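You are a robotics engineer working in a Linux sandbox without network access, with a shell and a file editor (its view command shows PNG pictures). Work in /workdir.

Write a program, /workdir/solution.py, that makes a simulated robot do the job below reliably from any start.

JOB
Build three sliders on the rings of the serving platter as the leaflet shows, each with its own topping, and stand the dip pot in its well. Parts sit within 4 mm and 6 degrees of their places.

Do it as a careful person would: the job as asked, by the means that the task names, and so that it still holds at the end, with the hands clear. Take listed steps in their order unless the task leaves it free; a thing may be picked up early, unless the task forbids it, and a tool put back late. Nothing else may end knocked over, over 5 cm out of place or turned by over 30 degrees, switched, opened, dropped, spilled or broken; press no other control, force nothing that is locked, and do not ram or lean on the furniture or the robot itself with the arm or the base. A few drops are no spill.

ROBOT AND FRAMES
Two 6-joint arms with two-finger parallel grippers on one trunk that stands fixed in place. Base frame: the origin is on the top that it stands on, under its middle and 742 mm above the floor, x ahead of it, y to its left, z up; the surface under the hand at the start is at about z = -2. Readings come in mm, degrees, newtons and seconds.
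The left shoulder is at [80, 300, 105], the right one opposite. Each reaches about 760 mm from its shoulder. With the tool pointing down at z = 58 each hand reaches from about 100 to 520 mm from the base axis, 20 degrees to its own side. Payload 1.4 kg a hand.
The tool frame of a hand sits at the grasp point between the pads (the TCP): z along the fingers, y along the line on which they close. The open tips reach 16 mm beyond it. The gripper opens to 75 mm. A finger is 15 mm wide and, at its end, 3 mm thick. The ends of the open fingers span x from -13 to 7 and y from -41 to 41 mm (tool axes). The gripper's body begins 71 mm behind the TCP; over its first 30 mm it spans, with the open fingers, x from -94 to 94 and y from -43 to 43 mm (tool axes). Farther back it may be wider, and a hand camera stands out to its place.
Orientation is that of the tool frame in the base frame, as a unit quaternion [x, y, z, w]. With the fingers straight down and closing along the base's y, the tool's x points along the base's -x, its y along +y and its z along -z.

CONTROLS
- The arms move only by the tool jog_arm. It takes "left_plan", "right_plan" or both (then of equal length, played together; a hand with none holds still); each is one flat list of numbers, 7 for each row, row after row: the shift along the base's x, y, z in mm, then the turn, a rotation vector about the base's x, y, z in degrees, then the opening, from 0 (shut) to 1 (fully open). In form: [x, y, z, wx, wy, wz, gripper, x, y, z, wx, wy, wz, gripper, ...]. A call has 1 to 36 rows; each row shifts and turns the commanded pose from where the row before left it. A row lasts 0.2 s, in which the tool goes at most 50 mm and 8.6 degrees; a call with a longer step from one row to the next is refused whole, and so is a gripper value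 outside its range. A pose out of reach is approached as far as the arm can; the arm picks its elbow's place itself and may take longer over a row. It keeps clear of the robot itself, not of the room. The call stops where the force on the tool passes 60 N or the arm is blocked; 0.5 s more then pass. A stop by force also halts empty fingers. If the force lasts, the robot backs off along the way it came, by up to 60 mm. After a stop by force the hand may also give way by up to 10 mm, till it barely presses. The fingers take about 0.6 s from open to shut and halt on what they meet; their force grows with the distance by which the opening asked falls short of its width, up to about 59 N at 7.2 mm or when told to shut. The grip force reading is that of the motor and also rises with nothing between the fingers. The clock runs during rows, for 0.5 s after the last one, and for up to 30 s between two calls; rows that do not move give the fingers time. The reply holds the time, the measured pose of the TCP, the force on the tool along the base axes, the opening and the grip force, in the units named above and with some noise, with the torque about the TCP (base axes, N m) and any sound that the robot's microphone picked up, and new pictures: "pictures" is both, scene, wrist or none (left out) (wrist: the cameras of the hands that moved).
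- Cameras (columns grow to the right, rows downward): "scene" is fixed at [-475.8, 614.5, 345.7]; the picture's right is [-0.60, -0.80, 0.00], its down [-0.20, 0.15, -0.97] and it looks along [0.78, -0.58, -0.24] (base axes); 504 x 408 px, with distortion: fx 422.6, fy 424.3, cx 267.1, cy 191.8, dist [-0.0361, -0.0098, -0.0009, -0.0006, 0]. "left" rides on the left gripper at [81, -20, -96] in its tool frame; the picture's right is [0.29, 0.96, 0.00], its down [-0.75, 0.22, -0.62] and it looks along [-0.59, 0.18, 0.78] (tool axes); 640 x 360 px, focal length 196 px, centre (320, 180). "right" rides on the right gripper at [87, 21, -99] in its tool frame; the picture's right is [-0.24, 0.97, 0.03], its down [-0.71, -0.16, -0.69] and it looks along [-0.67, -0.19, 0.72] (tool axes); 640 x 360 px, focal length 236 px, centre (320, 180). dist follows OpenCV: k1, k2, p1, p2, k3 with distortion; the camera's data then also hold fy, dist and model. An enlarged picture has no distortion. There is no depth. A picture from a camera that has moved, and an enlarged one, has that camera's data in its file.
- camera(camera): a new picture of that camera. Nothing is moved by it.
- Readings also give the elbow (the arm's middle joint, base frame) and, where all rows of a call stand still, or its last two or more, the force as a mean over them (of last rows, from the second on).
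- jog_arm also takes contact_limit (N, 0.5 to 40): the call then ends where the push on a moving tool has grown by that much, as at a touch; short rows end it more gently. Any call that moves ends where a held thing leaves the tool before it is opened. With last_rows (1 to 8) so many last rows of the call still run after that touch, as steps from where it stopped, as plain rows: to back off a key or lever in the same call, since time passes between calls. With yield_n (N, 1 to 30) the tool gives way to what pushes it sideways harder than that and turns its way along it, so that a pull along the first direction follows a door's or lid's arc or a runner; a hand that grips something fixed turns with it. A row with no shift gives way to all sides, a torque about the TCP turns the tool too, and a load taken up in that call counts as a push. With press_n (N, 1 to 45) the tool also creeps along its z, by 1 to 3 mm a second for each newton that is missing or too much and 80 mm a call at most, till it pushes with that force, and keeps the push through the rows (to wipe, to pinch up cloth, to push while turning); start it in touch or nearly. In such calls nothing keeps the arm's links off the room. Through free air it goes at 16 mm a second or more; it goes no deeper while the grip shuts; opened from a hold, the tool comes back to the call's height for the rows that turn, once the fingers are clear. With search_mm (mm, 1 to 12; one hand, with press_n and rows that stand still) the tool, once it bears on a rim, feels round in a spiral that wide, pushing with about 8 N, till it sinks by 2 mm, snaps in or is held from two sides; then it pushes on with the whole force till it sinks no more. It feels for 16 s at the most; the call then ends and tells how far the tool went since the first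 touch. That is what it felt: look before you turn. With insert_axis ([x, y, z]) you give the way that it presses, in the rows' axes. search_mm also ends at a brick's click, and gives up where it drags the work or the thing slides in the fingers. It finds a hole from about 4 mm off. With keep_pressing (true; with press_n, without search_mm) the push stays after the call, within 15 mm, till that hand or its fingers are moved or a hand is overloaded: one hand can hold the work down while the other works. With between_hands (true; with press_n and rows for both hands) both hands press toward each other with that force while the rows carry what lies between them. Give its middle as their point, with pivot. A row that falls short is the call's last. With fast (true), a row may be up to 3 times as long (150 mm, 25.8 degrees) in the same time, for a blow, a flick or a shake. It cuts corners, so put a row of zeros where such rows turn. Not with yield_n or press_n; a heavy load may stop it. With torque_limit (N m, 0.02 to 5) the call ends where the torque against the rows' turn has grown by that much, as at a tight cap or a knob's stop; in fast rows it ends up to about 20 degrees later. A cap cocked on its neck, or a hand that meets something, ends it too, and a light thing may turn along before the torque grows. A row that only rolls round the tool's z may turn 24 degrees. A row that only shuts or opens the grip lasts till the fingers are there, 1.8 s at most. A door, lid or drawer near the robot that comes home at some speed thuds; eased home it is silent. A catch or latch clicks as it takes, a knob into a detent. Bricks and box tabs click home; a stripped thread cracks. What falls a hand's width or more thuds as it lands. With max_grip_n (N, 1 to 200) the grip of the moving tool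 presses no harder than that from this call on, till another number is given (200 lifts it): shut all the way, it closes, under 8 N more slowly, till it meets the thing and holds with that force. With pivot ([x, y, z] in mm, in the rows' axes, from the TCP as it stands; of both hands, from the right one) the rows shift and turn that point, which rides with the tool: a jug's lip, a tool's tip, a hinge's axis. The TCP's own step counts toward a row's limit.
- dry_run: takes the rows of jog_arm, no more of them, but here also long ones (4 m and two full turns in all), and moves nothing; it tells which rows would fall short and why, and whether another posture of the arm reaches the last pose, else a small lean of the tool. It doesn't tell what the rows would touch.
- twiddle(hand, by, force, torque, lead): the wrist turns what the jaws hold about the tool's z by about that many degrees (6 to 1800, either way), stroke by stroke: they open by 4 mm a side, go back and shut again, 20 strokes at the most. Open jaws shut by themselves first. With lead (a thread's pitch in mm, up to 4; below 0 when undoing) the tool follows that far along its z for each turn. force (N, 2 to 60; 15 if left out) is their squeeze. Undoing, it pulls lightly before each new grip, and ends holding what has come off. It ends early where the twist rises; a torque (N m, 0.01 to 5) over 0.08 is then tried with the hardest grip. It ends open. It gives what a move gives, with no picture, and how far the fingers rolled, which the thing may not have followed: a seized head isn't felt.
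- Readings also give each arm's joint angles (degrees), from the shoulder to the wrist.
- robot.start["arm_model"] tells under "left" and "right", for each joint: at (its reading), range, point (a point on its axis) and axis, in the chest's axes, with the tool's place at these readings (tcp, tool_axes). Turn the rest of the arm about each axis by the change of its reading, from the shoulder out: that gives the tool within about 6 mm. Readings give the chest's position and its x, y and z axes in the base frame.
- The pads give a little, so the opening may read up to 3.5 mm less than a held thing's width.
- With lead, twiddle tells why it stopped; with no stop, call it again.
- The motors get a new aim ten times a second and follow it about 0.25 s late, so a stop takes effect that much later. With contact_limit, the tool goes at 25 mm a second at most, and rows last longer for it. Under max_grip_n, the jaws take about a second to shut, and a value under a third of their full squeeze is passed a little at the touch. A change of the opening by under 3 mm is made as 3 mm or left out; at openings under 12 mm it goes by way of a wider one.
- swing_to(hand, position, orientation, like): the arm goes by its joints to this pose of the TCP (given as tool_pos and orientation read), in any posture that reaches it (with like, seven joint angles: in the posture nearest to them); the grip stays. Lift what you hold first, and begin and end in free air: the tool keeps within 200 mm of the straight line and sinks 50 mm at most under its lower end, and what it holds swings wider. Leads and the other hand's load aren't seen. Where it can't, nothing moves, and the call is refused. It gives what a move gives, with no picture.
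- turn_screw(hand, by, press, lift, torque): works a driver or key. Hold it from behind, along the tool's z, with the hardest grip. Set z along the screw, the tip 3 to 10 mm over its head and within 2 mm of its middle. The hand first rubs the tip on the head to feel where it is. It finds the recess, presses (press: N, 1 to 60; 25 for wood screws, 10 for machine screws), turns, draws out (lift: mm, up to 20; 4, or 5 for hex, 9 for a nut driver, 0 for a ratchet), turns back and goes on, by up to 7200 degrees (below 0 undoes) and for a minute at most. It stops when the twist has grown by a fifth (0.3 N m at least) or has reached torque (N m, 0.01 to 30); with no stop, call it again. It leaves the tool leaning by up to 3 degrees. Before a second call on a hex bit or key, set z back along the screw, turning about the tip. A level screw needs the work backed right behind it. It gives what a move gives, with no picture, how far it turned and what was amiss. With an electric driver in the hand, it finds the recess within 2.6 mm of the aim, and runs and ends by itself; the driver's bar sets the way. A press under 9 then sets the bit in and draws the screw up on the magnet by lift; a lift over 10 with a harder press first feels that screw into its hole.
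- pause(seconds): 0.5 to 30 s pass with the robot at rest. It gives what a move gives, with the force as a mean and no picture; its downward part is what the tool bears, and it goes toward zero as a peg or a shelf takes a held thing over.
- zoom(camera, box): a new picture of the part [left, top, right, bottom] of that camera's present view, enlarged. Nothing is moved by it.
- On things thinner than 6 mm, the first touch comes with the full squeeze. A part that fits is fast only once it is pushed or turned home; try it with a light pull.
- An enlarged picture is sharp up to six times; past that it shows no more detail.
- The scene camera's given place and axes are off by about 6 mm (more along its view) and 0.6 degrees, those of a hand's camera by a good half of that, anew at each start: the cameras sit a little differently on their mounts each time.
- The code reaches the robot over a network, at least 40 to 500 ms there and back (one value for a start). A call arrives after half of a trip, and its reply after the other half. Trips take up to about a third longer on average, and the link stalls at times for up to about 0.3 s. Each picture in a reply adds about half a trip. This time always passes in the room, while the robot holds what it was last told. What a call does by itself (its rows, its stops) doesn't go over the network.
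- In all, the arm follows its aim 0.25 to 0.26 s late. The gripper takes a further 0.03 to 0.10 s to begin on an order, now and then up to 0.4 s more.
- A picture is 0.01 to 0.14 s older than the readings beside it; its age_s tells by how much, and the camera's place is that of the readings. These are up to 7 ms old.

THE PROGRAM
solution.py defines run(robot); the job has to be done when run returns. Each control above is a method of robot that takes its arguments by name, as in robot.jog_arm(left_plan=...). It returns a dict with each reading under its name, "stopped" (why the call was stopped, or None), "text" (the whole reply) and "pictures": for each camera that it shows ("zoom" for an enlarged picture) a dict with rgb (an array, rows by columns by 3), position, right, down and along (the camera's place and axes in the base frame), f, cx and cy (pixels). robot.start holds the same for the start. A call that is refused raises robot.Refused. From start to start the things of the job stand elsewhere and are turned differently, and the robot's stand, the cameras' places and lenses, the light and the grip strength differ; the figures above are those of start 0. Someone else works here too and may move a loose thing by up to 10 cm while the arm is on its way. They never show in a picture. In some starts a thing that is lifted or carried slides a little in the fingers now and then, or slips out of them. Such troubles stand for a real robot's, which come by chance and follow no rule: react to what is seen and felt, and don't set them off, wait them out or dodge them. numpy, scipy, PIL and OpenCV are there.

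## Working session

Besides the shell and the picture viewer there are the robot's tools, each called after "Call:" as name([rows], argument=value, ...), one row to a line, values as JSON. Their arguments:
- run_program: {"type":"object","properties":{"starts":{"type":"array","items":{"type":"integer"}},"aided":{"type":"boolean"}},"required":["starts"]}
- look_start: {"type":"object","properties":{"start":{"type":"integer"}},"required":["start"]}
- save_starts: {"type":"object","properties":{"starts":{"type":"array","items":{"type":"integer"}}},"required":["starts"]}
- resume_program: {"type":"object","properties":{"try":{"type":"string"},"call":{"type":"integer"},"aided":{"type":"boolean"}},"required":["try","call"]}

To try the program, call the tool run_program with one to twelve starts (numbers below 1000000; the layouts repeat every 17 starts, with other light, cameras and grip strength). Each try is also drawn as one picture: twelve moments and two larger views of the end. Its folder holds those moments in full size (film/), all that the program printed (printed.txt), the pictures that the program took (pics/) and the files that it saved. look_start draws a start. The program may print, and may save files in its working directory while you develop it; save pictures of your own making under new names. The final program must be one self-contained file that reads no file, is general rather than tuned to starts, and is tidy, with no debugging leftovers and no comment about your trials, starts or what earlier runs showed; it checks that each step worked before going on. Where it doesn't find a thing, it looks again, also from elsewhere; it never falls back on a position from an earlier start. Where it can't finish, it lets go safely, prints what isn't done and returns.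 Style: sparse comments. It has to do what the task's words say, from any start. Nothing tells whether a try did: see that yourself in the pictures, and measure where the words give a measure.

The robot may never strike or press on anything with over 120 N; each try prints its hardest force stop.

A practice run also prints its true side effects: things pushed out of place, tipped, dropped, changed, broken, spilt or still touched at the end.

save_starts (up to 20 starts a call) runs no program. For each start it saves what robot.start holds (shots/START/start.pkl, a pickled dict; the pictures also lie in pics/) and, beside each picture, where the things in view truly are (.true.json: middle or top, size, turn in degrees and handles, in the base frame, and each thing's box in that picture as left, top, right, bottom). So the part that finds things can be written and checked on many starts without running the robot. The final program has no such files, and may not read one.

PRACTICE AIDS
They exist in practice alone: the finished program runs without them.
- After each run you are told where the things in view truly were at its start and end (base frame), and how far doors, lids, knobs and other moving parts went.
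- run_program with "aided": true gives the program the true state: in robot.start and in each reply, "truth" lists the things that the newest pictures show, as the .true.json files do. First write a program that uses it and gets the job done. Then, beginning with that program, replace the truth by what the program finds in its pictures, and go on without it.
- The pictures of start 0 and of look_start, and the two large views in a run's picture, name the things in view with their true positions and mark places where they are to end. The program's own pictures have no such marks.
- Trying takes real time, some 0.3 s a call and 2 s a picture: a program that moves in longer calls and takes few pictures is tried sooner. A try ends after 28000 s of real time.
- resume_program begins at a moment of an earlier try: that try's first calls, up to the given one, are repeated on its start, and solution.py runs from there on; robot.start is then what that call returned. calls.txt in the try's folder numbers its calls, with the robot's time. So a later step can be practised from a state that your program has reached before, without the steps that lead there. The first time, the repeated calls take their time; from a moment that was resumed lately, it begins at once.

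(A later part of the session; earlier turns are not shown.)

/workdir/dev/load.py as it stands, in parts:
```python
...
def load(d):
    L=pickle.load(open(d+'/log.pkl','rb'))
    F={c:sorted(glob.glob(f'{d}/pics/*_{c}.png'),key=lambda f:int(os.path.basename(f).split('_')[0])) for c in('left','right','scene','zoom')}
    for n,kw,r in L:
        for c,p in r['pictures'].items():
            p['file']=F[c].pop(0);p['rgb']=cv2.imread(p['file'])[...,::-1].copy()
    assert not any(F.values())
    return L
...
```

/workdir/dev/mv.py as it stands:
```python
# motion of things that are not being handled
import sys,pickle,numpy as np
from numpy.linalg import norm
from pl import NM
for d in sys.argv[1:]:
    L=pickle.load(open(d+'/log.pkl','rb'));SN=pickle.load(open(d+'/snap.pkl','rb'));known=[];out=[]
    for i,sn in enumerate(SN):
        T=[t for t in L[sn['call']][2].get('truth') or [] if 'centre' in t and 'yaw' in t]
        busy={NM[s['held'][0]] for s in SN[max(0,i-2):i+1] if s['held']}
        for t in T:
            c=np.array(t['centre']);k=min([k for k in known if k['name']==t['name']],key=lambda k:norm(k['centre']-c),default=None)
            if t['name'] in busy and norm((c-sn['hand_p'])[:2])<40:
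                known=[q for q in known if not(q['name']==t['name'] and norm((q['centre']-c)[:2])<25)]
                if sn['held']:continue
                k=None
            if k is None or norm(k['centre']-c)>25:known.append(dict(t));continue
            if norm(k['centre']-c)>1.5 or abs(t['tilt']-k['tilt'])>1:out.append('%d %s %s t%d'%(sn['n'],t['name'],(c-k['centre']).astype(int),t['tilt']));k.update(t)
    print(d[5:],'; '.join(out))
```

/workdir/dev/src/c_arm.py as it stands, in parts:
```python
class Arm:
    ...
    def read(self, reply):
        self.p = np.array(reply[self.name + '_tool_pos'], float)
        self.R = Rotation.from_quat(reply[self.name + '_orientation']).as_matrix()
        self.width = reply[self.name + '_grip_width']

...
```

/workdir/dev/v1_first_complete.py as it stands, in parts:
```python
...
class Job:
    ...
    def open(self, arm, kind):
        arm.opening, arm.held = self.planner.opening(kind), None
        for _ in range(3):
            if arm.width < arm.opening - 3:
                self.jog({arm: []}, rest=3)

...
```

```bash
cd /workdir && export OMP_NUM_THREADS=1 OPENBLAS_NUM_THREADS=1 && for s in 358 360 364 366; do echo == $s; grep "^PLAN\|found\|!!\|not seen\|slid" runs/042_start$s/out.txt | cut -c1-130 | grep -v "^PLAN \(patty\|tomato\|onion\|pineapple\).*None$"; done; python3 dev/ev.py runs/042_start3* | cut -c1-250
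```

```text
== 358
PLAN INJECT flip dip pot 0 [171.2  66.8  15. ] [-91.5 -17.4  -0. ]
   !! None [('right hand out of reach, approached as far as the arm can', "row 3 (row 3: the arm can't take that pose from this po
   slid
PLAN INJECT done
   found overturned dip pot [171.4  66.7  13.6] [ 0. -0.  1.]
PLAN dip pot [49. 45. -6.] left [171.4  66.7  13.6] tilt 0 turn 0 cost -3.6 [ 278.9 -114.9  -14.4]
PLAN dip pot [49. 45. -6.] right [ 370.8 -267.6    0.1] tilt 0 turn 0 cost 0.0 None
PLAN INJECT flip bottom bun 0 [ 204.6 -109.1   -3.3] [  53.9 -117.6  -18. ]
PLAN INJECT done
   found overturned bottom bun [ 206.7 -107.6    0.8] [0.1 0.1 1. ]
PLAN bottom bun [ 98. -32.   0.] right [ 206.7 -107.6    0.8] tilt 0 turn -10 cost -3.4 [-206.2  212.5  -14.1]
PLAN bottom bun [ 98. -32.   0.] left [253.  317.2   0. ] tilt 10 turn 20 cost 0.7 None
PLAN bottom bun [-98. -32.   0.] right [ 233.7 -345.6    0.9] tilt 0 turn -20 cost 0.2 None
PLAN bottom bun [  0. -32.   0.] left [252.9 422.3   0.5] tilt 0 turn 30 cost 0.7 None
PLAN INJECT flip top bun 0 [ 250.  -409.1   -0.3] [ 292.2 -296.3  -13.9]
   !! lift first 14.445320672224698 59.15108566336883
PLAN INJECT done
   found top bun [346.7 177.4  -6.4] [0. 0. 1.]
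PLAN top bun [-98.9 -31.3  40. ] left [346.7 177.4  -6.4] tilt 0 turn -50 cost 1.2 None
PLAN top bun [ -0.6 -31.8  40. ] right [ 335.7 -343.1    0. ] tilt 0 turn 0 cost 0.0 None
PLAN top bun [ 97.5 -32.2  41. ] right [ 335.5 -430.4    0.2] tilt 0 turn -50 cost 1.2 None
   slid
== 360
PLAN INJECT flip dip pot 0 [474.7 192.7   5.2] [ 378.5 -154.7  -14.4]
PLAN INJECT done
   found overturned dip pot [474.7 192.8   1.2] [-0.  0.  1.]
PLAN dip pot [49. 45. -6.] left [474.7 192.8   1.2] tilt 10 turn 10 cost -1.9 [-242.1   -8.7  -14.3]
PLAN dip pot [49. 45. -6.] right [ 383.1 -451.9    3.6] tilt 10 turn 0 cost 0.5 None
PLAN bottom bun [-98. -32.   0.] right [ 274.1 -550.8    3.4] tilt 10 turn 0 cost 0.5 None
PLAN INJECT flip bottom bun 0 [ 205.5 -124.5   -0.7] [ 93.7 134.8 -18.1]
   held part not seen 50.5
   held part not seen 50.5
PLAN INJECT done
   found overturned bottom bun [ 208.7 -123.3   -3.5] [-0.   0.1  1. ]
PLAN bottom bun [  0. -32.   0.] left [ 208.7 -123.3   -3.5] tilt 10 turn 0 cost -3.0 [-327.5  106.9  -14.1]
PLAN bottom bun [  0. -32.   0.] right [ 208.5 -124.    -2.6] tilt 0 turn 0 cost -2.5 [224.3  24.9 -14.2]
   !! lift first 14.16715649225333 59.42678455079033
   found bottom bun [324.9 111.4   4.4] [ 0.1 -0.   1. ]
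PLAN bottom bun [  0. -32.   0.] right [324.9 111.4   4.4] tilt 20 turn -30 cost 2.5 None
PLAN bottom bun [ 98. -32.   0.] right [265.6 105.7   2.6] tilt 10 turn 0 cost 0.5 None
PLAN tomato [-98.3 -31.9  30. ] left [313.5 201.3  -0.4] tilt 10 turn -30 cost 10.4 [116.  45.   0.]
   !! stopped in row 14 (left hand): the held thing left the tool; the commanded pose is now the measured one []
   !! lift first 7.0893938905180525 53.0983825012907
   found tomato [331.6  -8.3   5. ] [-0.   0.1  1. ]
PLAN INJECT flip top bun 10 [158.4 -94.   -2.2] [124.6 180.  -17.9]
   !! lift first 15.514536191426826 59.64144919255848
PLAN INJECT done
   found overturned top bun [338.8 109.8  10.6] [-0.1  0.   1. ]
PLAN top bun [ 97.9 -32.7  41. ] left [338.8 109.8  10.6] tilt 0 turn 0 cost -3.5 [-237.1  103.5  -14.1]
PLAN top bun [ 97.9 -32.7  41. ] left [348.6 126.5  -0.1] tilt 0 turn 0 cost -3.5 [-237.1  103.5  -14.1]
   !! None [('right hand out of reach, approached as far as the arm can', 'row 11 (row 11: joint 4 at its end (1 is at the shoulde
   !! lift first 28.626928246619038 59.7496079356804
   found overturned top bun [268.5  59.6  -2.3] [-0.2  0.1  1. ]
PLAN top bun [ 97.9 -32.7  41. ] left [268.5  59.6  -2.3] tilt 0 turn 0 cost -3.5 [-237.1  103.5  -14.1]
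   !! lift first 26.45891883081875 59.711378724733784
   found overturned top bun [102.  -96.5   0.9] [-0.1 -0.1  1. ]
PLAN top bun [ 97.9 -32.7  41. ] right [102.  -96.5   0.9] tilt 0 turn -70 cost 0.2 [376.6  30.9 -14. ]
   !! lift first 28.172345677558358 59.67281592886498
   found overturned top bun [582.3 151.7   1.1] [-0.2 -0.   1. ]
PLAN top bun [ 97.9 -32.7  41. ] left [582.3 151.7   1.1] tilt 20 turn 0 cost -1.5 [-237.1  103.6  -14. ]
PLAN top bun [ 97.9 -32.7  41. ] right [ 272.2 -460.1    2.3] tilt 0 turn 0 cost 0.0 None
PLAN top bun [ 97.9 -32.7  41. ] right [ 376.6 -101.9   59. ] tilt 10 turn 0 cost 0.5 None
PLAN top bun [  0.4 -32.   40. ] right [ 362.  -610.5    2.8] tilt 10 turn -20 cost 0.7 None
PLAN top bun [-97.9 -31.6  40. ] right [ 383.7 -539.4    2.7] tilt 10 turn -20 cost 0.7 None
== 364
PLAN INJECT flip dip pot 0 [330.3 105.3  -1.1] [ 58.7 114.8 -18. ]
PLAN INJECT done
   found overturned dip pot [332.8 102.5  -5.2] [-0. -0.  1.]
PLAN dip pot [49. 45. -6.] left [332.8 102.5  -5.2] tilt 10 turn -70 cost -0.6 [ 282.2 -379.6  -14.1]
PLAN dip pot [49. 45. -6.] right [ 351.9 -417.     0.7] tilt 0 turn 0 cost 0.0 None
PLAN INJECT flip bottom bun 0 [ 410.9 -408.5    1.7] [ 336.9 -350.3  -13.9]
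PLAN INJECT done
   found overturned bottom bun [ 409.5 -407.4   -1.7] [ 0.  -0.1  1. ]
PLAN bottom bun [-98. -32.   0.] right [ 409.5 -407.4   -1.7] tilt 10 turn 10 cost -2.9 [-25.7 214.9 -14.1]
PLAN bottom bun [-98. -32.   0.] left [290.6 225.4   1.5] tilt 0 turn 0 cost 1.7 None
PLAN bottom bun [ 98. -32.   0.] right [ 260.8 -317.3    2.1] tilt 0 turn -10 cost 0.1 None
PLAN bottom bun [  0. -32.   0.] left [262.5 296.7   2.1] tilt 0 turn 0 cost 0.0 None
PLAN INJECT flip top bun 0 [426.1 334.4   2.7] [ 62.8 371.8 -13.9]
   !! lift first 14.697185620353746 55.95285421389402
PLAN INJECT done
   found top bun [ 303.3 -164.2   -4.4] [0. 0. 1.]
PLAN top bun [-99.  -32.7  40. ] right [ 303.3 -164.2   -4.4] tilt 0 turn 50 cost 2.7 None
PLAN top bun [ -0.8 -31.6  40. ] left [476.  223.    3.1] tilt 10 turn 10 cost 0.6 None
PLAN top bun [ 97.  -31.5  41. ] right [ 330.9 -251.1    3.3] tilt 0 turn 40 cost 0.8 None
== 366
PLAN INJECT flip dip pot 0 [417.9 284.5   0.9] [-246.8 -295.6  -14.2]
PLAN INJECT done
   found overturned dip pot [422.6 284.1  -3.2] [-0. -0.  1.]
PLAN dip pot [49. 45. -6.] left [422.6 284.1  -3.2] tilt 10 turn 10 cost -1.1 [ 29.9 327.7 -14.1]
PLAN dip pot [49. 45. -6.] right [ 407.9 -393.    -2.3] tilt 10 turn -40 cost 1.3 None
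PLAN bottom bun [ 98. -32.   0.] left [267.3 170.2  -1.8] tilt 0 turn 0 cost 0.0 None
PLAN bottom bun [-98. -32.   0.] right [ 291.9 -393.    -2. ] tilt 10 turn 0 cost 0.5 None
   !! stopped in row 5 (right hand): the held thing left the tool; the commanded pose is now the measured one []
   !! lift first 11.737761971225638 57.89148739425039
   found bottom bun [ 291.2 -406.6   -3.5] [-0. -0.  1.]
PLAN bottom bun [-98. -32.   0.] right [ 291.2 -406.6   -3.5] tilt 10 turn -10 cost 0.6 None
PLAN INJECT flip bottom bun 0 [192.9  70.6  -6.5] [  47.9 -184.1  -18. ]
PLAN INJECT done
   found overturned bottom bun [193.6  69.4  -2.7] [0.1 0.  1. ]
PLAN bottom bun [  0. -32.   0.] left [193.6  69.4  -2.7] tilt 0 turn 0 cost -3.4 [136.  283.  -13.6]
   slid
   held part not seen 43.6
PLAN bottom bun [  0. -32.   0.] right [ 292.4 -394.7   -1.8] tilt 0 turn 0 cost 0.0 None
PLAN INJECT flip top bun 0 [234.   51.9  -5.6] [  17.5 -150.8  -18.1]
   !! lift first 14.082837609861269 57.92518656499553
PLAN INJECT done
   found top bun [ 291.5 -159.9   38.7] [-0.1  0.1  1. ]
PLAN top bun [ 98.6 -32.2  41. ] left [ 291.5 -159.9   38.7] tilt 20 turn 0 cost 9.7 None
PLAN top bun [  0.8 -31.8  40. ] left [455.5 210.8  -1.2] tilt 10 turn 10 cost 0.6 None
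PLAN top bun [-98.2 -33.   40. ] right [ 395.5 -462.3   -1.2] tilt 10 turn 20 cost 0.7 None
042_start358 | The platter is complete. | plans 23 stock 1 moved 0 found 3 shift 0 !! 2 notseen 0 t 1033.0
      bot 2.2 fri 3.3 tom 1.7 ses 2.5 | bot 0.7 fri 0.7 oni 1.5 ses 0.7 | bot 1.8 fri 0.6 pin 1.2 ses 1.2 | dip 0.8
042_start360 | The platter is complete. | plans 30 stock 1 moved 1 found 8 shift 1 !! 8 notseen 2 t 1683.1
      bot 0.8 fri 1.6 tom 0.8 ses 0.6 | bot 0.9 fri 0.9 oni 0.3 ses 0.3 | bot 1.0 fri 1.1 pin 3.0 ses 4.2 | dip 1.4
042_start364 | The platter is complete. | plans 22 stock 1 moved 0 found 3 shift 0 !! 1 notseen 0 t 987.8
      bot 2.4 fri 1.5 tom 2.9 ses 1.5 | bot 0.7 fri 0.7 oni 1.6 ses 0.7 | bot 0.8 fri 1.0 pin 1.9 ses 1.0 | dip 0.5
042_start366 | The platter is complete. | plans 23 stock 1 moved 0 found 4 shift 0 !! 3 notseen 1 t 1234.3
      bot 0.7 fri 0.7 tom 0.7 ses 1.6 | bot 0.8 fri 1.7 oni 0.6 ses 1.7 | bot 0.7 fri 1.8 pin 1.0 ses 1.6 | dip 0.9
```

```bash
cd /workdir && python3 - <<'EOF'
import re
for s in (358,360,364,366):
    L=open(f'runs/042_start{s}/out.txt').read().split('\n')
    for i,l in enumerate(L):
        if l.startswith('   giver'):
            w=[x for x in L[:i] if x.startswith('   width')][-1]
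            blk=L[i:i+20]
            off=[x for x in blk if 'offered' in x][-1]
            off=re.sub(r'np.float64|array|\s+',' ',off)
            ps=[' '.join('%.1f'%float(v) for v in x.split()[1:]) for x in blk if x.strip().startswith('pass')]
            print(s,w.strip()[6:],'|',l.split(']')[-1].strip(),'|',re.sub(r'\s+',' ',re.sub(r'[(),]','',off)),'\n     ',' | '.join(ps),[x.strip() for x in blk if x.startswith('   width')])
EOF
```

```text
358 dip pot -0.9 | 51.9 |  offered 21 0.78 1.0 [ 0.6 0.6 -0.3] [-1.6 -1.9 19.2] [ 0.2 0.7 -57.3] 
      -0.9 22.1 | -0.9 22.1 | -0.9 -1.7 | 1.9 -2.2 | 1.9 -2.2 | 21.9 -2.2 ['width overturned dip pot -2.2']
358 overturned dip pot -2.4 | 50.5 |  offered 42 0.92 1.0 [ 0.3 0.3 -0.2] [-3.7 1.9 32.4] [ 0.3 -0.2 -57.3] 
      -2.4 -1.3 | 0.6 -1.3 | 0.6 -1.3 | 21.6 -1.3 ['width dip pot -1.3']
358 bottom bun -8.6 | 50.5 |  offered 74 0.87 1.0 [ 0.2 0.2 -0.1] [-0.6 0.9 18. ] [ -0.4 -0.3 -57.3] 
      -5.2 15.7 | -2.2 15.7 | -2.2 -6.6 | 0.9 -6.9 | 0.9 -6.9 | 15.8 -6.9 ['width overturned bottom bun -6.9']
358 overturned bottom bun -7.8 | 51.5 |  offered 95 0.92 1.0 [ 0.2 0.4 -0.5] [-1.3 -1. 18.6] [ -0. -0.2 -57.3] 
      -5.2 15.6 | -2.2 15.6 | -2.2 -9.6 | 0.8 -9.8 | 0.8 -9.8 | 15.7 -9.8 ['width bottom bun -9.8']
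358 top bun -7.2 | 52.0 |  offered 244 0.84 1.0 [-0.6 -0.3 -0.3] [-3.8 0.6 29.9] [ 0.5 -0.2 -57.3] 
      -7.2 15.8 | -2.2 15.8 | -2.2 -59.2 | 0.8 -59.2 | 0.8 -59.2 | 15.8 -59.2 ['width overturned top bun -59.2']
360 dip pot -1.2 | 52.0 |  offered 21 0.91 1.0 [-0.3 0.6 -0.3] [-1.8 -0.8 19.1] [ 0.1 0.2 -57.3] 
      -1.2 21.8 | -1.1 21.8 | -1.0 -2.1 | 3.0 -2.1 | 0.2 -2.1 | 21.8 -2.1 ['width overturned dip pot -2.1']
360 overturned dip pot -2.8 | 50.3 |  offered 42 0.91 1.0 [-0.2 -0.5 -0.1] [-1.7 0.1 32.9] [ -0.4 0.1 -57.3] 
      -2.8 -0.9 | 1.2 -0.9 | 1.2 -0.9 | 21.9 -0.9 ['width dip pot -0.9']
360 bottom bun -9.9 | 49.6 |  offered 86 0.73 1.0 [ 3. 0.3 -2.6] [ 4.8 1.2 15.3] [ -6.6 -1. -56.9] 
      -5.7 15.6 | -1.6 15.6 | -1.6 -8.7 | 1.3 -8.9 | 1.3 -8.9 | 15.3 -8.9 ['width overturned bottom bun -8.9']
360 overturned bottom bun -11.5 | 47.9 |  offered 111 1.0 1.0 [ 0.7 -0.8 -0.4] [-1.8 -2.2 18.4] [ -0. 0.4 -57.3] 
      -5.6 15.3 | -1.6 15.3 | -1.6 -59.4 | 1.4 -59.4 | 1.4 -59.4 | 15.4 -59.4 ['width bottom bun -59.4']
360 top bun -13.1 | 46.0 |  offered 246 0.88 1.0 [-0.5 -0.6 -0.4] [-3.2 2.1 28.8] [ -0.2 -0.5 -57.3] 
      -5.7 15.3 | -1.7 15.3 | -1.7 -59.6 | 1.3 -59.6 | 1.3 -59.6 | 15.3 -59.6 ['width overturned top bun -59.6']
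360 overturned top bun -8.8 | 51.0 |  offered 261 0.86 1.0 [-0.4 -0.4 -3.9] [-7.2 -0.3 15.1] [ 10.1 -12.1 -55.1] 
      -5.8 15.3 | -1.8 15.3 | -1.8 -59.7 | 1.2 -59.7 | 1.2 -59.7 | 15.2 -59.7 ['width top bun -59.7']
360 overturned top bun -9.2 | 50.5 |  offered 279 0.89 1.0 [-0.8 0.3 -0.3] [-2.2 0.7 17.4] [ 1.1 -0.3 -57.3] 
      -5.1 14.9 | -2.1 14.9 | -2.1 -59.7 | 0.9 -59.7 | 0.9 -59.7 | 14.9 -59.7 ['width top bun -59.7']
360 overturned top bun -12.3 | 47.4 |  offered 303 0.85 1.0 [-1.2 2.2 -0.6] [-1.7 1.7 17.2] [ 3. -0.7 -57.2] 
      -5.2 14.9 | -2.3 14.9 | -2.3 -59.7 | 0.7 -59.7 | 0.7 -59.7 | 15.3 -59.7 ['width top bun -59.7']
360 overturned top bun -12.6 | 47.2 |  offered 316 0.89 1.0 [-1.4 -1.4 -0.5] [-8.2 -0. 18.2] [ 2.5 -1.5 -57.2] 
      -5.2 15.3 | -2.2 15.3 | -2.2 -8.9 | 0.8 -9.3 | 0.8 -9.3 | 15.3 -9.3 ['width top bun -9.3']
364 dip pot -1.2 | 49.0 |  offered 21 0.91 1.0 [-0.1 0. -0.3] [-4. -0.8 18.7] [ 0.2 0.2 -57.3] 
      -1.2 24.8 | -1.2 24.8 | -1.2 -2.1 | 2.0 -2.1 | 2.0 -2.1 | 24.8 -2.1 ['width overturned dip pot -2.1']
364 overturned dip pot -1.8 | 48.3 |  offered 42 0.92 1.0 [ 0.1 0.2 -0.3] [-2.7 0.9 32.1] [ 0. -0.2 -57.3] 
      -1.8 -1.1 | 1.2 -1.1 | 1.2 -1.1 | 24.9 -1.1 ['width dip pot -1.1']
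364 bottom bun -6.1 | 49.7 |  offered 74 0.86 1.0 [-0.3 0.2 -0.2] [ 0.5 1.2 17.7] [ -0.3 -0.1 -57.3] 
      -6.1 19.2 | -2.2 19.2 | -2.0 -4.5 | 1.0 -8.2 | 1.0 -8.2 | 19.0 -8.2 ['width overturned bottom bun -8.2']
364 overturned bottom bun -4.7 | 51.1 |  offered 95 0.94 1.0 [ 0.2 -0.5 0. ] [-0.7 -2.6 19. ] [ -0.2 0.3 -57.3] 
      -4.7 19.0 | -1.7 19.0 | -1.7 -6.3 | 1.2 -6.6 | 1.2 -6.6 | 19.2 -6.6 ['width bottom bun -6.6']
364 top bun -5.2 | 50.8 |  offered 231 0.9 1.0 [0.4 0.2 0.1] [ 0.5 -0.3 28.9] [ -0.4 -0.1 -57.3] 
      -5.2 18.8 | -2.2 18.8 | -2.2 -56.0 | 0.8 -56.0 | 0.8 -56.0 | 19.0 -56.0 ['width overturned top bun -56.0']
366 dip pot -1.7 | 49.9 |  offered 21 0.9 1.0 [-0.3 -0. -0.1] [-0.6 -2. 19.4] [ -0.1 0. -57.3] 
      -1.7 23.4 | -1.7 23.4 | -1.7 -1.5 | 1.3 -1.5 | 1.3 -1.5 | 23.4 -1.5 ['width overturned dip pot -1.5']
366 overturned dip pot -2.2 | 49.6 |  offered 42 0.93 1.0 [-0.6 0.4 0.1] [-3.8 0.7 32.7] [ 0.5 -0. -57.3] 
      -2.2 -1.3 | 1.4 -1.3 | 1.4 -1.3 | 23.2 -1.3 ['width dip pot -1.3']
366 bottom bun -12.5 | 45.4 |  offered 105 0.8 1.0 [-0. -1. -1.1] [-3.4 0.2 17.6] [ 0.5 -0.5 -57.3] 
      -5.4 16.9 | -2.4 16.9 | -2.3 -4.7 | 0.9 -12.6 | 0.7 -14.9 | 16.8 -14.9 ['width overturned bottom bun -14.9']
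366 overturned bottom bun -9.8 | 48.1 |  offered 126 0.78 1.0 [-0.6 -0.3 -0.1] [-1.6 -0.2 19.4] [ 0. 0.1 -57.3] 
      -5.3 17.1 | -2.3 17.1 | -2.1 -3.8 | 1.0 -9.3 | 0.9 -14.3 | 16.9 -14.3 ['width bottom bun -14.3']
366 top bun -10.4 | 47.4 |  offered 249 0.83 1.0 [-0.3 -0.1 -0. ] [-3.3 -0.5 29.8] [ 0.2 0.1 -57.3] 
      -5.4 17.1 | -2.4 17.1 | -2.4 -57.9 | 0.6 -57.9 | 0.6 -57.9 | 17.1 -57.9 ['width overturned top bun -57.9']
```

```bash
cd /workdir && export OMP_NUM_THREADS=1 && python3 - <<'EOF'
import pickle
for d,n in (('042_start360',279),('042_start358',244),('040_start363',21),('040_start363',42),('040_start363',63),('039_start357',21),('039_start363',21)):
    SN=pickle.load(open(f'runs/{d}/snap.pkl','rb'));L=pickle.load(open(f'runs/{d}/log.pkl','rb'))
    c=[s['call'] for s in SN if s['n']==n][0];print(d,n,c)
    for i in range(c-1,c+7):
        nm,kw,r=L[i]
        T=[(t['centre'],t.get('tilt')) for t in r.get('truth') or [] if 'centre' in t and t['centre'][2]>150]
        print('  ',i,nm,[r.get(k) for k in('left_grip_width','left_gripper_force','right_grip_width','right_gripper_force')],r.get('stopped'),T if nm=='zoom' else '')
EOF
grep -i "side eff" runs/040_start363/*.txt runs/039_start3*/*.txt | head; sed -n 745,752p runs/042_start360/calls.txt | cut -c1-150
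```

```text
042_start360 279 772
   771 jog_arm [50.5, 1.8, 74.6, 0.0] None 
   772 zoom [None, None, None, None] None [([274.0, 12.0, 225.0], 86)]
   773 jog_arm [54.6, 0.9, 74.6, 0.4] None 
   774 jog_arm [57.6, 0.1, 74.6, 0.2] None 
   775 jog_arm [57.6, 0.0, 0.0, 0.0] None 
   776 jog_arm [60.6, 0.1, 0.0, 0.0] None 
   777 jog_arm [60.6, 0.1, 0.0, 0.1] None 
   778 jog_arm [74.6, 0.0, 0.0, 0.0] None 
042_start358 244 615
   614 jog_arm [52.0, 2.2, 75.0, 0.0] None 
   615 zoom [None, None, None, None] None [([289.0, 17.0, 220.0], 89)]
   616 jog_arm [52.0, 1.6, 75.0, 0.0] None 
   617 jog_arm [57.0, 0.0, 75.0, 0.1] None 
   618 jog_arm [57.0, 0.2, 0.0, 0.0] None 
   619 jog_arm [60.0, 0.8, 0.0, 0.2] None 
   620 jog_arm [60.0, 0.0, 0.0, 0.0] None 
   621 jog_arm [75.0, 0.0, 0.0, 0.0] None 
040_start363 21 44
   43 jog_arm [74.8, 0.1, 48.1, 1.6] None 
   44 zoom [None, None, None, None] None [([277.0, -16.0, 217.0], 90)]
   45 jog_arm [56.1, 1.4, 48.3, 1.5] None 
   46 jog_arm [56.1, 2.4, 48.3, 1.9] None 
   47 zoom [None, None, None, None] None [([277.0, -15.0, 217.0], 90)]
   48 jog_arm [45.3, 2.9, 75.0, 0.0] None 
   49 zoom [None, None, None, None] None [([278.0, -17.0, 207.0], 93)]
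   50 jog_arm [45.3, 3.2, 75.0, 0.1] None 
040_start363 42 96
   95 jog_arm [75.0, 0.0, 45.3, 2.9] None 
   96 zoom [None, None, None, None] None [([278.0, -8.0, 217.0], 90)]
   97 jog_arm [53.1, 9.9, 43.5, 11.1] None 
   98 jog_arm [51.3, 7.6, 41.6, 9.5] None 
   99 zoom [None, None, None, None] None [([279.0, -8.0, 217.0], 90)]
   100 jog_arm [46.2, 2.4, 75.0, 0.5] None 
   101 zoom [None, None, None, None] None [([280.0, -5.0, 204.0], 88)]
   102 jog_arm [46.0, 2.0, 75.0, 0.0] None 
040_start363 63 150
   149 jog_arm [43.2, 1.4, 75.0, 0.0] None 
   150 zoom [None, None, None, None] None [([278.0, 6.0, 222.0], 91)]
   151 jog_arm [43.5, 2.4, 50.4, 2.1] None 
   152 jog_arm [43.5, 2.3, 50.1, 1.8] None 
   153 zoom [None, None, None, None] None [([279.0, 6.0, 222.0], 91)]
   154 jog_arm [75.0, 0.0, 39.1, 2.0] None 
   155 zoom [None, None, None, None] None [([279.0, 7.0, 210.0], 91)]
   156 jog_arm [75.0, 0.1, 39.3, 2.1] None 
039_start357 21 44
   43 jog_arm [74.9, 0.0, 49.1, 1.7] None 
   44 zoom [None, None, None, None] None [([288.0, -12.0, 220.0], 89)]
   45 jog_arm [51.5, 2.4, 49.1, 2.6] None 
   46 jog_arm [51.5, 2.3, 49.1, 2.2] None 
   47 jog_arm [46.0, 2.6, 74.9, 0.1] None 
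   48 jog_arm [46.0, 3.0, 74.9, 0.1] None 
   49 jog_arm [46.0, 3.0, 74.9, 0.1] None 
   50 jog_arm [46.0, 3.3, 74.9, 0.1] None 
039_start363 21 45
   44 jog_arm [75.0, 0.1, 46.9, 1.7] None 
   45 zoom [None, None, None, None] None [([277.0, -14.0, 217.0], 89)]
   46 jog_arm [54.5, 3.6, 47.4, 3.6] None 
   47 jog_arm [54.5, 2.7, 47.4, 3.2] None 
   48 jog_arm [50.1, 0.9, 75.0, 0.1] None 
   49 jog_arm [49.2, 0.7, 75.0, 0.1] None 
   50 jog_arm [49.2, 1.1, 75.0, 0.1] None 
   51 jog_arm [49.2, 1.0, 75.0, 0.2] None 
745 1135.5 s camera
746 1135.8 s zoom
747 1137.1 s jog_arm
748 1137.2 s zoom
749 1138.4 s jog_arm
750 1139.7 s jog_arm
751 1139.8 s zoom
752 1140.9 s jog_arm
```

```bash
cd /workdir && sed -n 770,774p runs/042_start360/calls.txt | cut -c1-100; cat > dev/probe_pass.py <<'EOF'
import numpy as np
def run(robot):
    D = 59.7; out = open('out.txt', 'w')
    def jog(hand, w, n=2, **kw):
        x = robot.jog_arm(**{hand + '_plan': ([0] * 6 + [w / 75]) * n}, **kw)
        print('(%.1f %.1fN|%.1f %.1fN%s)' % (x['left_grip_width'] - D, x['left_gripper_force'], x['right_grip_width'] - D, x['right_gripper_force'], '!' * bool(x['stopped'])), end=' ', file=out)
    def see():
        T = robot.camera(camera='left')['truth']
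        T = [(t['centre'], t['tilt']) for t in T if 'centre' in t and 'bun' in t['name'] and t['centre'][2] > 150]
        print(T, file=out, flush=True); return T
    see()
    for loose in (0, 0, 5.5, 5.5, 5.5, 4.5, 4.5, 4.5, 3.5, 3.5):
        for g, t in (('left', 'right'), ('right', 'left')):
            print('PASS', loose, g[0], end=' ', file=out)
            if loose: jog(g, D - loose)
            jog(t, 0, max_grip_n=1.5)
            jog(g, D - 1, 4); jog(g, 72)
            jog(t, 0, 4)
            if not see(): return
EOF
cp dev/probe_pass.py solution.py
```

```text
770 1170.5 s zoom
771 1171.7 s jog_arm
772 1171.9 s zoom
773 1173.1 s jog_arm
774 1174.1 s jog_arm
```

Call:
resume_program(try="042_start360", call=772, aided=true)

```text
start 360: the program ran to its end; ended at 1185 s after 11 calls; force stops 0; side effects: none; picture: runs/043_start360/film.png
truly, at the start (base frame, mm): serving platter middle [344.0, -207.0, 9.0], turned 95.0 degrees; bottom bun middle [262.0, -552.0, 12.0], turned 62.0 degrees; fried patty middle [375.0, 190.0, 11.0], turned -90.0 degrees; tomato slice middle [279.0, 175.0, 8.0], turned -55.0 degrees; sesame top bun middle [349.0, -613.0, 18.0], turned -92.0 degrees; bottom bun middle [265.0, 96.0, 12.0], turned 63.0 degrees; fried patty middle [376.0, 108.0, 11.0], turned -40.0 degrees; onion slice middle [263.0, -622.0, 8.0], turned -38.0 degrees; sesame top bun middle [371.0, -542.0, 18.0], turned 102.0 degrees; bottom bun middle [300.0, 19.0, 12.0], turned -160.0 degrees; fried patty middle [376.0, 26.0, 11.0], turned 10.0 degrees; pineapple slice middle [258.0, -459.0, 9.0], turned 12.0 degrees; sesame top bun middle [463.0, 64.0, 18.0], turned 68.0 degrees; dip pot middle [373.0, -454.0, 22.0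], turned 25.0 degrees; napkin middle [351.0, 369.0, 25.0], its own corners [[388.0, 415.0, 0.0], [227.0, 385.0, 8.0], [383.0, 299.0, 35.0], [473.0, 325.0, 2.0]], 21% lying open; cream tray middle [348.0, -538.0, 5.0], turned -88.0 degrees
truly, at the end (base frame, mm): serving platter middle [344.0, -207.0, 9.0], turned 95.0 degrees; bottom bun middle [385.0, -305.0, 26.0], turned 110.0 degrees; fried patty middle [368.0, -105.0, 41.0], turned -103.0 degrees; tomato slice middle [385.0, -305.0, 54.0], turned -90.0 degrees; sesame top bun middle [349.0, -613.0, 18.0], turned -92.0 degrees; bottom bun middle [367.0, -104.0, 26.0], turned 40.0 degrees; fried patty middle [377.0, -205.0, 41.0], turned -66.0 degrees; onion slice middle [377.0, -204.0, 54.0], turned 44.0 degrees; sesame top bun middle [371.0, -542.0, 18.0], turned 102.0 degrees; bottom bun middle [377.0, -205.0, 26.0], turned -28.0 degrees; fried patty middle [384.0, -305.0, 41.0], turned -49.0 degrees; pineapple slice middle [371.0, -104.0, 54.0], turned 81.0 degrees; sesame top bun middle [205.0, -376.0, 14.0], turned 113.0 degrees; dip pot middle [295.0, -161.0, 30.0], turned -26.0 degrees; white tray middle [361.0, 108.0, 5.0], turned -90.0 degrees; napkin middle [351.0, 369.0, 25.0], its own corners [[388.0, 415.0, 0.0], [227.0, 385.0, 8.0], [383.0, 299.0, 35.0], [473.0, 325.0, 2.0]], 21% lying open
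```

```bash
cd /workdir && cat runs/043*/out.txt
```

```text
[([274.0, 12.0, 225.0], 86)]
PASS 0 l (-9.2 1.8N|-0.8 1.3N) (-0.8 1.8N|-6.0 1.4N) (12.1 0.1N|-11.0 2.1N) (12.1 0.0N|-11.0 1.5N) [([274.0, 12.0, 223.0], 88)]
PASS 0 r (-0.7 1.0N|-10.9 2.7N) (-5.8 1.1N|-0.8 0.5N) (-17.0 0.0N|12.1 0.0N!) (-38.0 0.1N|12.1 0.1N) []
```

```bash
cd /workdir && export OMP_NUM_THREADS=1 && python3 dev/mv.py runs/042_start360 | cut -c1-200; n=$(grep -n "272.2 -460.1" runs/042_start360/out.txt | cut -d: -f1); sed -n "$((n+12)),$((n+45))p" runs/042_start360/out.txt | cut -c1-170; cat dev/tr.py; python3 dev/tr.py runs/042_start360 370 -104 | tail -12 | cut -c1-220
```

```text
      travel [ 274.2 -459.8  102.8] [-0.9  0.2 -0.4] 47.1
      travel [ 378.6 -103.2  105.8] [ 0.6 -1.3  2.3] 47.1
   look 332 ['pla'] absent [] [ 0.7 -0.6  0.1] 1.0281
   held [-1.2  0.5 18.3] raw [ 2.1  0.6 -2.3] along 0.3 [ 0. -0.  0.] 47.1
   look 334 ['pla'] absent [] [ 1.1 -0.3  0.6] 1.0276
   held [-0.3  0.5 18.3] raw [ 0.2 -0.1 -0.3] along 0.0 [ 0. -0.  0.] 47.1
      settle [-0.  -0.5 10.4]
      settle [-0.8 -0.3  4.5]
      settle [-0.3  0.2  2.5]
   look 336 ['pla'] absent [] [ 0.2 -0.8 -0.4] 1.0277
   inspect 337 top bun True [-2.4  0.2  0. ] [ 0.3 -0.8 -0.5]
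   drift [-0.9 -0.5  0. ] 2.4
   placed top bun (array([0.3, 1.7, 0.1]), array([-0., -0.]))
PLAN top bun [ 97.9 -32.7  41. ] right [ 376.6 -101.9   59. ] tilt 10 turn 0 cost 0.5 None
      travel [ 373.4 -103.9  120.3] [-3.5  0.2  1.6] 72.0
   look 339 ['pla'] absent [] [-0.4 -1.  -0.5] 1.0274
   inspect 340 top bun True [ 0.3 -0.5  0. ] [-0.6 -1.1 -0.5]
   inspect 341 top bun True [ 0.3 -0.   0.1] [-0.8  0.1 -0.1]
      settle [-0.9  2.2  6.8]
      settle [1.  0.2 6.6]
   inspect 342 top bun True [0.2 0.1 0. ] [-0.5 -0.2 -0. ]
      settle [ 0.9 -1.2  7.6]
      settle [ 0.8 -0.7  3.9]
      settle [0.8 0.3 2.5]
      settle [1.2 0.9 0.6]
   width top bun -7.6
   held [-0.4  0.5 17.8] raw [-0.   0.5 -1.1] along -0.2 [ 0.   0.1 -0. ] 52.0
   held [-0.6  0.5 17.9] raw [-0.1  0.3  0.2] along 0.1 [ 0.   0.1 -0. ] 52.0
      travel [ 375.7 -101.9  102.4] [-0.3 -0.4 -0.7] 52.1
      travel [ 375.9 -104.1  105.3] [-1.   0.8  0.1] 52.1
   look 345 ['pla'] absent [] [-0.1 -0.  -0.1] 1.0271
   held [-0.7  0.5 17.9] raw [-0.1 -0.1  0.3] along 0.1 [ 0.  0. -0.] 52.1
   look 347 ['pla'] absent [] [-0.5  1.   0.4] 1.0272
   held [-0.7  0.5 17.9] raw [ 0.4  0.1 -0.6] along -0.2 [ 0.  0. -0.] 52.0
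# tr.py RUN x y [radius]: truth over time of things near x,y
import sys,pickle,numpy as np
d=sys.argv[1];L=pickle.load(open(d+'/log.pkl','rb'));SN={s['call']:s['n'] for s in pickle.load(open(d+'/snap.pkl','rb'))};c=np.array(sys.argv[2:4],float);last=None
for i,(n,kw,r) in enumerate(L):
    if r['pictures'] and r.get('truth'):
        b=[(t['name'][:3],[int(v) for v in t['centre']],t['tilt']) for t in r['truth'] if 'centre' in t and np.linalg.norm(t['centre'][:2]-c)<float((sys.argv+[30])[4])]
        if b and b!=last:print('call',i,'look',SN.get(i),*b);last=b
call 504 look 187 ('fri', [369, -104, 42], 0) ('bot', [368, -104, 26], 0)
call 523 look 196 ('fri', [369, -104, 42], 0) ('bot', [368, -104, 26], 0) ('pin', [370, -105, 75], 0)
call 526 look 198 ('fri', [369, -104, 42], 0) ('bot', [368, -104, 26], 0) ('pin', [368, -106, 65], 1)
call 535 look 200 ('fri', [368, -105, 41], 0) ('bot', [367, -104, 26], 0) ('pin', [371, -104, 54], 0)
call 939 look 332 ('fri', [368, -105, 41], 0) ('bot', [367, -104, 26], 0) ('pin', [371, -104, 54], 0) ('ses', [370, -107, 104], 4)
call 942 look 334 ('fri', [368, -105, 41], 0) ('bot', [367, -104, 26], 0) ('pin', [371, -104, 54], 0) ('ses', [369, -105, 83], 3)
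call 948 look 336 ('fri', [368, -105, 41], 0) ('bot', [367, -104, 26], 0) ('pin', [371, -104, 54], 0) ('ses', [369, -105, 74], 0)
call 964 look 343 ('fri', [368, -105, 41], 0) ('bot', [367, -104, 26], 0) ('pin', [371, -104, 54], 0) ('ses', [369, -103, 74], 0)
call 966 look 344 ('fri', [368, -105, 41], 0) ('bot', [367, -104, 26], 0) ('pin', [371, -104, 54], 0) ('ses', [370, -103, 92], 0)
call 969 look 345 ('fri', [368, -105, 41], 0) ('bot', [367, -104, 26], 0) ('pin', [371, -104, 54], 0) ('ses', [369, -103, 102], 0)
call 972 look 347 ('fri', [368, -105, 41], 0) ('bot', [367, -104, 26], 0) ('pin', [371, -104, 54], 0) ('ses', [368, -104, 86], 0)
call 981 look 349 ('fri', [368, -105, 41], 0) ('bot', [367, -104, 26], 0) ('pin', [371, -104, 54], 0) ('ses', [372, -105, 74], 0)Traceback (most recent call last):
  File "/workdir/dev/mv.py", line 9, in <module>
    busy={NM[s['held'][0]] for s in SN[max(0,i-2):i+1] if s['held']}
          ~~^^^^^^^^^^^^^^
KeyError: 'overturned dip pot'
```

```bash
cd /workdir && export OMP_NUM_THREADS=1 && n=$(grep -n "look 347" runs/042_start360/out.txt | cut -d: -f1); sed -n "$((n)),$((n+14))p" runs/042_start360/out.txt | cut -c1-170; echo; n=$(grep -n "look 196" runs/042_start360/out.txt | cut -d: -f1); sed -n "$((n-6)),$((n+16))p" runs/042_start360/out.txt | cut -c1-170; python3 - <<'EOF'
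import pickle
L=pickle.load(open('/workdir/runs/042_start360/log.pkl','rb'))
for rng in (range(526,536),range(972,982)):
  for i in rng:
    nm,kw,r=L[i]
    print(i,nm,r.get('right_tool_pos'),r.get('right_grip_width'),[round(v,1) for v in kw.get('right_plan',[])[:3]],[(t['name'][:3],t['centre'],t['tilt']) for t in r.get('truth') or [] if 'centre' in t and abs(t['centre'][0]-370)<20 and abs(t['centre'][1]+104)<20 and t['centre'][2]>50])
print([t for t in L[0][2]['truth'] if 'platter' in t['name']])
EOF
```

```text
   look 347 ['pla'] absent [] [-0.5  1.   0.4] 1.0272
   held [-0.7  0.5 17.9] raw [ 0.4  0.1 -0.6] along -0.2 [ 0.  0. -0.] 52.0
      settle [-2.3 -0.2 12.4]
      settle [-1.2 -0.6  5.9]
      settle [ 0.  -1.8  3.4]
      settle [1.1 0.9 3.1]
      settle [1.5 1.1 2.9]
      settle [ 1.  -0.1  2.7]
   look 349 ['pla'] absent [] [ 0.2 -0.4  0. ] 1.027
   inspect 350 top bun True [ 1.3 -0.3  0.1] [ 0.2 -0.4 -0. ]
   drift [-0.7 -0.   0. ] 1.4
   placed top bun (array([-0.5, -2. ,  0. ]), array([0., 0.]))
PLAN top bun [  0.4 -32.   40. ] right [ 362.  -610.5    2.8] tilt 10 turn -20 cost 0.7 None
      travel [ 360.5 -607.2  118. ] [-1.1 -2.3  1.4] 71.1
      travel [ 360.5 -607.2   64. ] [-1.6  2.9 -2.8] 71.1

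      settle [ 0.  -0.6  1.6]
   width pineapple -0.8
   held [-1.8  0.5 16.7] raw [0.7 0.1 0.2] along 0.6 [-0.1  0.  -0. ] 55.2
   held [-1.2  0.5 16.7] raw [ 0.4  0.  -0.1] along 0.4 [-0.  0. -0.] 55.2
      travel [ 269.7 -456.5   78.5] [ 0.1  0.1 -0.1] 55.2
      travel [ 378.6 -103.5   81.4] [-0.3  0.5  3. ] 55.2
   look 196 ['pla'] absent [] [ 0.8 -0.4  0.1] 1.0292
   held [-0.9  0.5 16.7] raw [ 0.1  0.1 -0.1] along 0.0 [0. 0. 0.] 55.2
   look 198 ['pla'] absent [] [ 0.2 -0.1  0.3] 1.0289
   held [-0.9  0.5 16.7] raw [ 0.  -0.  -0.1] along -0.1 [ 0.  0. -0.] 55.2
      settle [-2.  -1.2 10.5]
      settle [-1.1 -0.1  4.4]
      settle [0.  0.3 3. ]
      settle [1.8 1.3 1. ]
      settle [1.8 0.6 0.9]
      settle [ 0.3 -0.   0.6]
   look 200 ['pla'] absent [] [ 0.3  0.1 -0.2] 1.029
   inspect 201 pineapple True [0.7 0.4 0. ] [ 0.3  0.1 -0.2]
   drift [-0.5 -0.1  0. ] 0.8
   placed pineapple (array([-0.1, -1.4,  0.1]), array([-0. , -0.1]))
PLAN tomato [-98.3 -31.9  30. ] left [313.5 201.3  -0.4] tilt 10 turn -30 cost 10.4 [116.  45.   0.]
      travel [ 207.6 -403.3  145. ] [ 0.8 -1.1  2.3] 68.2
      travel [311.1 204.2  54.6] [-2.8  0.9  1.7] 64.9
526 camera None None [] [('pin', [368.0, -106.0, 65.0], 1)]
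527 zoom None None [] [('pin', [368.0, -106.0, 65.0], 1)]
528 jog_arm [370.8, -109.8, 71.8] 55.2 [2.0, 1.2, -4.8] [('pin', [369.0, -105.0, 58.0], 1)]
529 jog_arm [371.8, -109.4, 70.3] 55.2 [1.1, 0.1, -2.0] [('pin', [370.0, -105.0, 57.0], 1)]
530 jog_arm [373.6, -108.4, 68.3] 55.2 [-0.0, -0.3, -1.0] [('pin', [372.0, -103.0, 55.0], 1)]
531 jog_arm [373.6, -109.1, 68.3] 55.2 [-1.8, -1.3, 0.8] [('pin', [372.0, -103.0, 54.0], 1)]
532 jog_arm [372.1, -109.7, 67.9] 55.2 [-1.8, -0.6, 0.6] [('pin', [371.0, -104.0, 54.0], 0)]
533 jog_arm [370.8, -110.3, 68.2] 68.2 [0.0, 0.0, 0.0] [('pin', [371.0, -104.0, 54.0], 0)]
534 jog_arm [370.1, -110.9, 93.1] 68.2 [-0.0, -0.1, 4.0] [('pin', [371.0, -104.0, 54.0], 0)]
535 camera None None [] [('pin', [371.0, -104.0, 54.0], 0)]
972 camera None None [] [('pin', [371.0, -104.0, 54.0], 0), ('ses', [368.0, -104.0, 86.0], 0)]
973 zoom None None [] [('pin', [371.0, -104.0, 54.0], 0), ('ses', [368.0, -104.0, 86.0], 0)]
974 jog_arm [369.0, -112.4, 83.2] 52.1 [2.3, 0.2, -5.8] [('pin', [371.0, -104.0, 54.0], 0), ('ses', [369.0, -104.0, 80.0], 1)]
975 jog_arm [370.3, -113.4, 80.8] 52.0 [1.2, 0.6, -3.0] [('pin', [371.0, -104.0, 54.0], 0), ('ses', [370.0, -106.0, 77.0], 1)]
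976 jog_arm [371.4, -110.8, 80.5] 52.0 [-0.0, 1.8, -0.5] [('pin', [371.0, -104.0, 54.0], 0), ('ses', [372.0, -104.0, 77.0], 1)]
977 jog_arm [371.8, -110.6, 80.3] 52.0 [-0.6, -0.4, 0.0] [('pin', [371.0, -104.0, 54.0], 0), ('ses', [372.0, -104.0, 76.0], 1)]
978 jog_arm [371.3, -111.8, 80.1] 52.0 [-1.5, -1.1, 0.7] [('pin', [371.0, -104.0, 54.0], 0), ('ses', [372.0, -105.0, 76.0], 1)]
979 jog_arm [371.4, -112.1, 80.1] 71.1 [0.0, 0.0, 0.0] [('pin', [371.0, -104.0, 54.0], 0), ('ses', [372.0, -105.0, 74.0], 0)]
980 jog_arm [371.6, -111.1, 124.5] 71.1 [-0.0, -0.0, 3.0] [('pin', [371.0, -104.0, 54.0], 0), ('ses', [372.0, -105.0, 74.0], 0)]
981 camera None None [] [('pin', [371.0, -104.0, 54.0], 0), ('ses', [372.0, -105.0, 74.0], 0)]
[{'name': 'serving platter', 'centre': [344.0, -207.0, 9.0], 'size': [308.0, 164.0, 18.0], 'yaw': 95.0, 'tilt': 0, 'foot_top_z': [-1.0, 18.0]}]
```

```bash
cd /workdir && export OMP_NUM_THREADS=1 && cat dev/ev.py | head -30; ls -d runs/03[0-6]* | tr '\n' ' '
```

```text
import sys,pickle,numpy as np,re,glob
np.set_printoptions(precision=1,suppress=True,linewidth=200)
for d in sys.argv[1:]:
    o=open(d+'/out.txt').read();L=pickle.load(open(d+'/log.pkl','rb'))
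    c=lambda w:o.count(w)
    print(d.split('/')[-1],'|',[l for l in o.split('\n') if l[:1] not in(' ','')][-1][:70],'| plans',c('PLAN'),'stock',c('stock'),'moved',c('moved'),'found',c('found '),'shift',c('shifted'),'!!',c('!!'),'notseen',c('not seen'),'t',[r['time'] for _,_,r in L if 'time' in r][-1])
    T=None
    for n,kw,r in L:
        if r['pictures'] and r.get('truth') and any(t['name'].startswith('serv') for t in r['truth']):T=r['truth']
    if not T:continue
    P=[t for t in T if t['name'].startswith('serv')][0];s=P['size'][0]/300;a=np.radians(P['yaw']);R=np.array([[np.cos(a),-np.sin(a)],[np.sin(a),np.cos(a)]])
    G=np.array([[-98,-32],[0,-32],[98,-32],[49,45]])*s;out=[[],[],[],[]]
    for t in sorted([t for t in T if 'centre' in t],key=lambda t:t['centre'][2]):
        if t['name'].split()[-1] in('bun','patty','slice','pot'):
            e=np.linalg.norm((np.array(t['centre'][:2])-P['centre'][:2])@R-G,axis=1)
            if e.min()<30:out[e.argmin()].append(f"{t['name'][:3]} {e.min():.1f}"+(f"/{t['tilt']}°" if t['tilt'] else ''))
    print('     ',' | '.join(' '.join(x) for x in out))
runs/030_start207 runs/030_start216 runs/030_start217 runs/030_start218 runs/030_start219 runs/030_start220 runs/030_start230 runs/030_start231 runs/031_start221 runs/031_start222 runs/031_start223 runs/031_start224 runs/031_start225 runs/031_start226 runs/031_start247 runs/032_start306 runs/032_start307 runs/032_start308 runs/032_start309 runs/032_start310 runs/032_start311 runs/032_start312 runs/032_start313 runs/032_start314 runs/033_start315 runs/033_start316 runs/033_start317 runs/033_start318 runs/033_start319 runs/033_start320 runs/033_start321 runs/033_start322 runs/034_start314 runs/034_start320 runs/034_start321 runs/035_start310 runs/035_start312 runs/035_start315 runs/035_start320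 runs/035_start321 runs/036_start357 runs/036_start359 runs/036_start361 runs/036_start363 runs/036_start365 runs/036_start367 runs/036_start369 runs/036_start371 runs/036_start372 
```

```bash
cd /workdir && export OMP_NUM_THREADS=1 && cat > dev/t67.py <<'EOF'
# estimated vs true place of each part just after it was put, in the camera's level frame
import sys,pickle,numpy as np,os
np.set_printoptions(precision=2,suppress=True,linewidth=200)
NM={'dip pot':'dip','bottom bun':'bot','patty':'fri','tomato':'tom','onion':'oni','pineapple':'pin','top bun':'ses'}
A={}
for d in sys.argv[1:]:
    if not os.path.exists(d+'/log.pkl'):continue
    L=pickle.load(open(d+'/log.pkl','rb'));SN=pickle.load(open(d+'/snap.pkl','rb'))
    if not L[0][2].get('truth'):continue
    for a,b,c in zip(SN,SN[1:],SN[2:]):
        if a['held'] and not b['held'] and L[c['call']][0]=='zoom' and a['held'][0] in NM:
            kind,p,R,rest,seen=c['parts'][-1];T=L[b['call']][2]['truth']
            P=[t for t in T if t['name'].startswith('serv')]
            if not seen or not P:continue
            P=P[0];s=P['size'][0]/300;y=np.radians(P['yaw']);Q=np.array([[np.cos(y),-np.sin(y)],[np.sin(y),np.cos(y)]])
            G=np.array([[-98,-32],[0,-32],[98,-32],[49,45]]);est=((p-c['platter'][0])@c['platter'][1])[:2]-G*c['common'][2];k=np.linalg.norm(est,axis=1).argmin();est=est[k]
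            tr=[(np.array(t['centre'][:2])-P['centre'][:2])@Q-G[k]*s for t in T if 'centre' in t and t['name'][:3]==NM[kind]]
            if not tr or np.linalg.norm(est)>8:continue
            tr=min(tr,key=np.linalg.norm)
            if np.linalg.norm(tr)>10:continue
            e=(c['p']-p)[:2]@Q;e/=np.linalg.norm(e);M=np.array([e,[-e[1],e[0]]]).T
            A.setdefault((kind,c['arm']),[]).append(np.r_[est@M,tr@M,(tr-est)@M,tr-est,k])
for k in sorted(A):
    x=np.array(A[k]);print(f'{k[0]:11}{k[1]:6}',len(x),'est',x[:,:2].mean(0),x[:,:2].std(0),'true',x[:,2:4].mean(0),x[:,2:4].std(0),'diff',x[:,4:6].mean(0),x[:,4:6].std(0))
x=np.vstack([A[k] for k in A])
for k in range(4):print(k,x[x[:,8]==k,6:8].mean(0),x[x[:,8]==k,6:8].std(0))
print(np.percentile(np.linalg.norm(x[:,:2],axis=1),[50,80,90,95,99]),np.percentile(np.linalg.norm(x[:,2:4],axis=1),[50,80,90,95,99]),np.percentile(np.linalg.norm(x[:,4:6],axis=1),[50,80,90,95,99]))
EOF
python3 dev/t67.py runs/03[0-6]* runs/042*
```

```text
bottom bun left   77 est [0.04 0.31] [0.96 0.83] true [-0.07  0.53] [1.13 1.17] diff [-0.1   0.22] [0.64 0.62]
bottom bun right  39 est [-0.11  0.08] [0.94 0.82] true [0.03 0.26] [1.12 1.05] diff [0.13 0.18] [0.62 0.52]
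dip pot    left   13 est [-1.06  0.39] [0.59 0.61] true [-0.42  0.35] [0.75 0.76] diff [ 0.64 -0.04] [0.44 0.34]
dip pot    right  23 est [-0.47 -0.14] [0.97 0.57] true [-0.2  -0.34] [1.01 0.81] diff [ 0.27 -0.2 ] [0.64 0.52]
onion      left   3 est [0.29 0.73] [1.47 0.38] true [-0.42  0.8 ] [1.01 0.51] diff [-0.71  0.08] [0.56 0.13]
onion      right  36 est [ 0.36 -0.54] [0.92 0.82] true [ 0.16 -0.36] [0.85 0.92] diff [-0.2   0.18] [0.55 0.55]
patty      left   111 est [0.08 0.35] [1.24 0.99] true [-0.1   0.37] [1.16 1.18] diff [-0.18  0.03] [0.91 0.56]
patty      right  13 est [-0.08  0.39] [1.4  0.56] true [0.3  0.81] [1.3  0.73] diff [0.39 0.41] [0.67 0.39]
pineapple  left   9 est [ 0.21 -0.04] [0.95 0.88] true [ 0.45 -0.03] [1.23 0.86] diff [0.23 0.01] [0.68 0.45]
pineapple  right  28 est [ 0.09 -0.21] [0.77 0.75] true [-0.58 -0.04] [0.99 0.94] diff [-0.67  0.16] [0.65 0.54]
tomato     left   28 est [ 1.24 -0.07] [1.58 1.1 ] true [0.14 0.16] [1.55 1.41] diff [-1.1   0.22] [0.67 0.59]
tomato     right  18 est [ 0.59 -0.35] [1.06 0.86] true [0.15 0.07] [1.19 0.81] diff [-0.44  0.43] [0.67 0.63]
top bun    left   40 est [0.62 0.32] [1.66 0.76] true [-0.06  0.6 ] [1.19 0.96] diff [-0.69  0.28] [1.15 0.61]
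top bun    right  86 est [ 0.33 -0.52] [1.32 0.81] true [-0.28 -0.34] [1.15 0.97] diff [-0.62  0.18] [0.91 0.67]
0 [-0.23  0.17] [0.82 0.87]
1 [-0.05  0.12] [0.68 0.73]
2 [0.15 0.06] [0.75 0.83]
3 [ 0.06 -0.23] [0.55 0.64]
[1.19 1.91 2.38 2.83 3.93] [1.24 2.02 2.46 2.92 3.81] [0.88 1.4  1.7  1.96 2.68]
```

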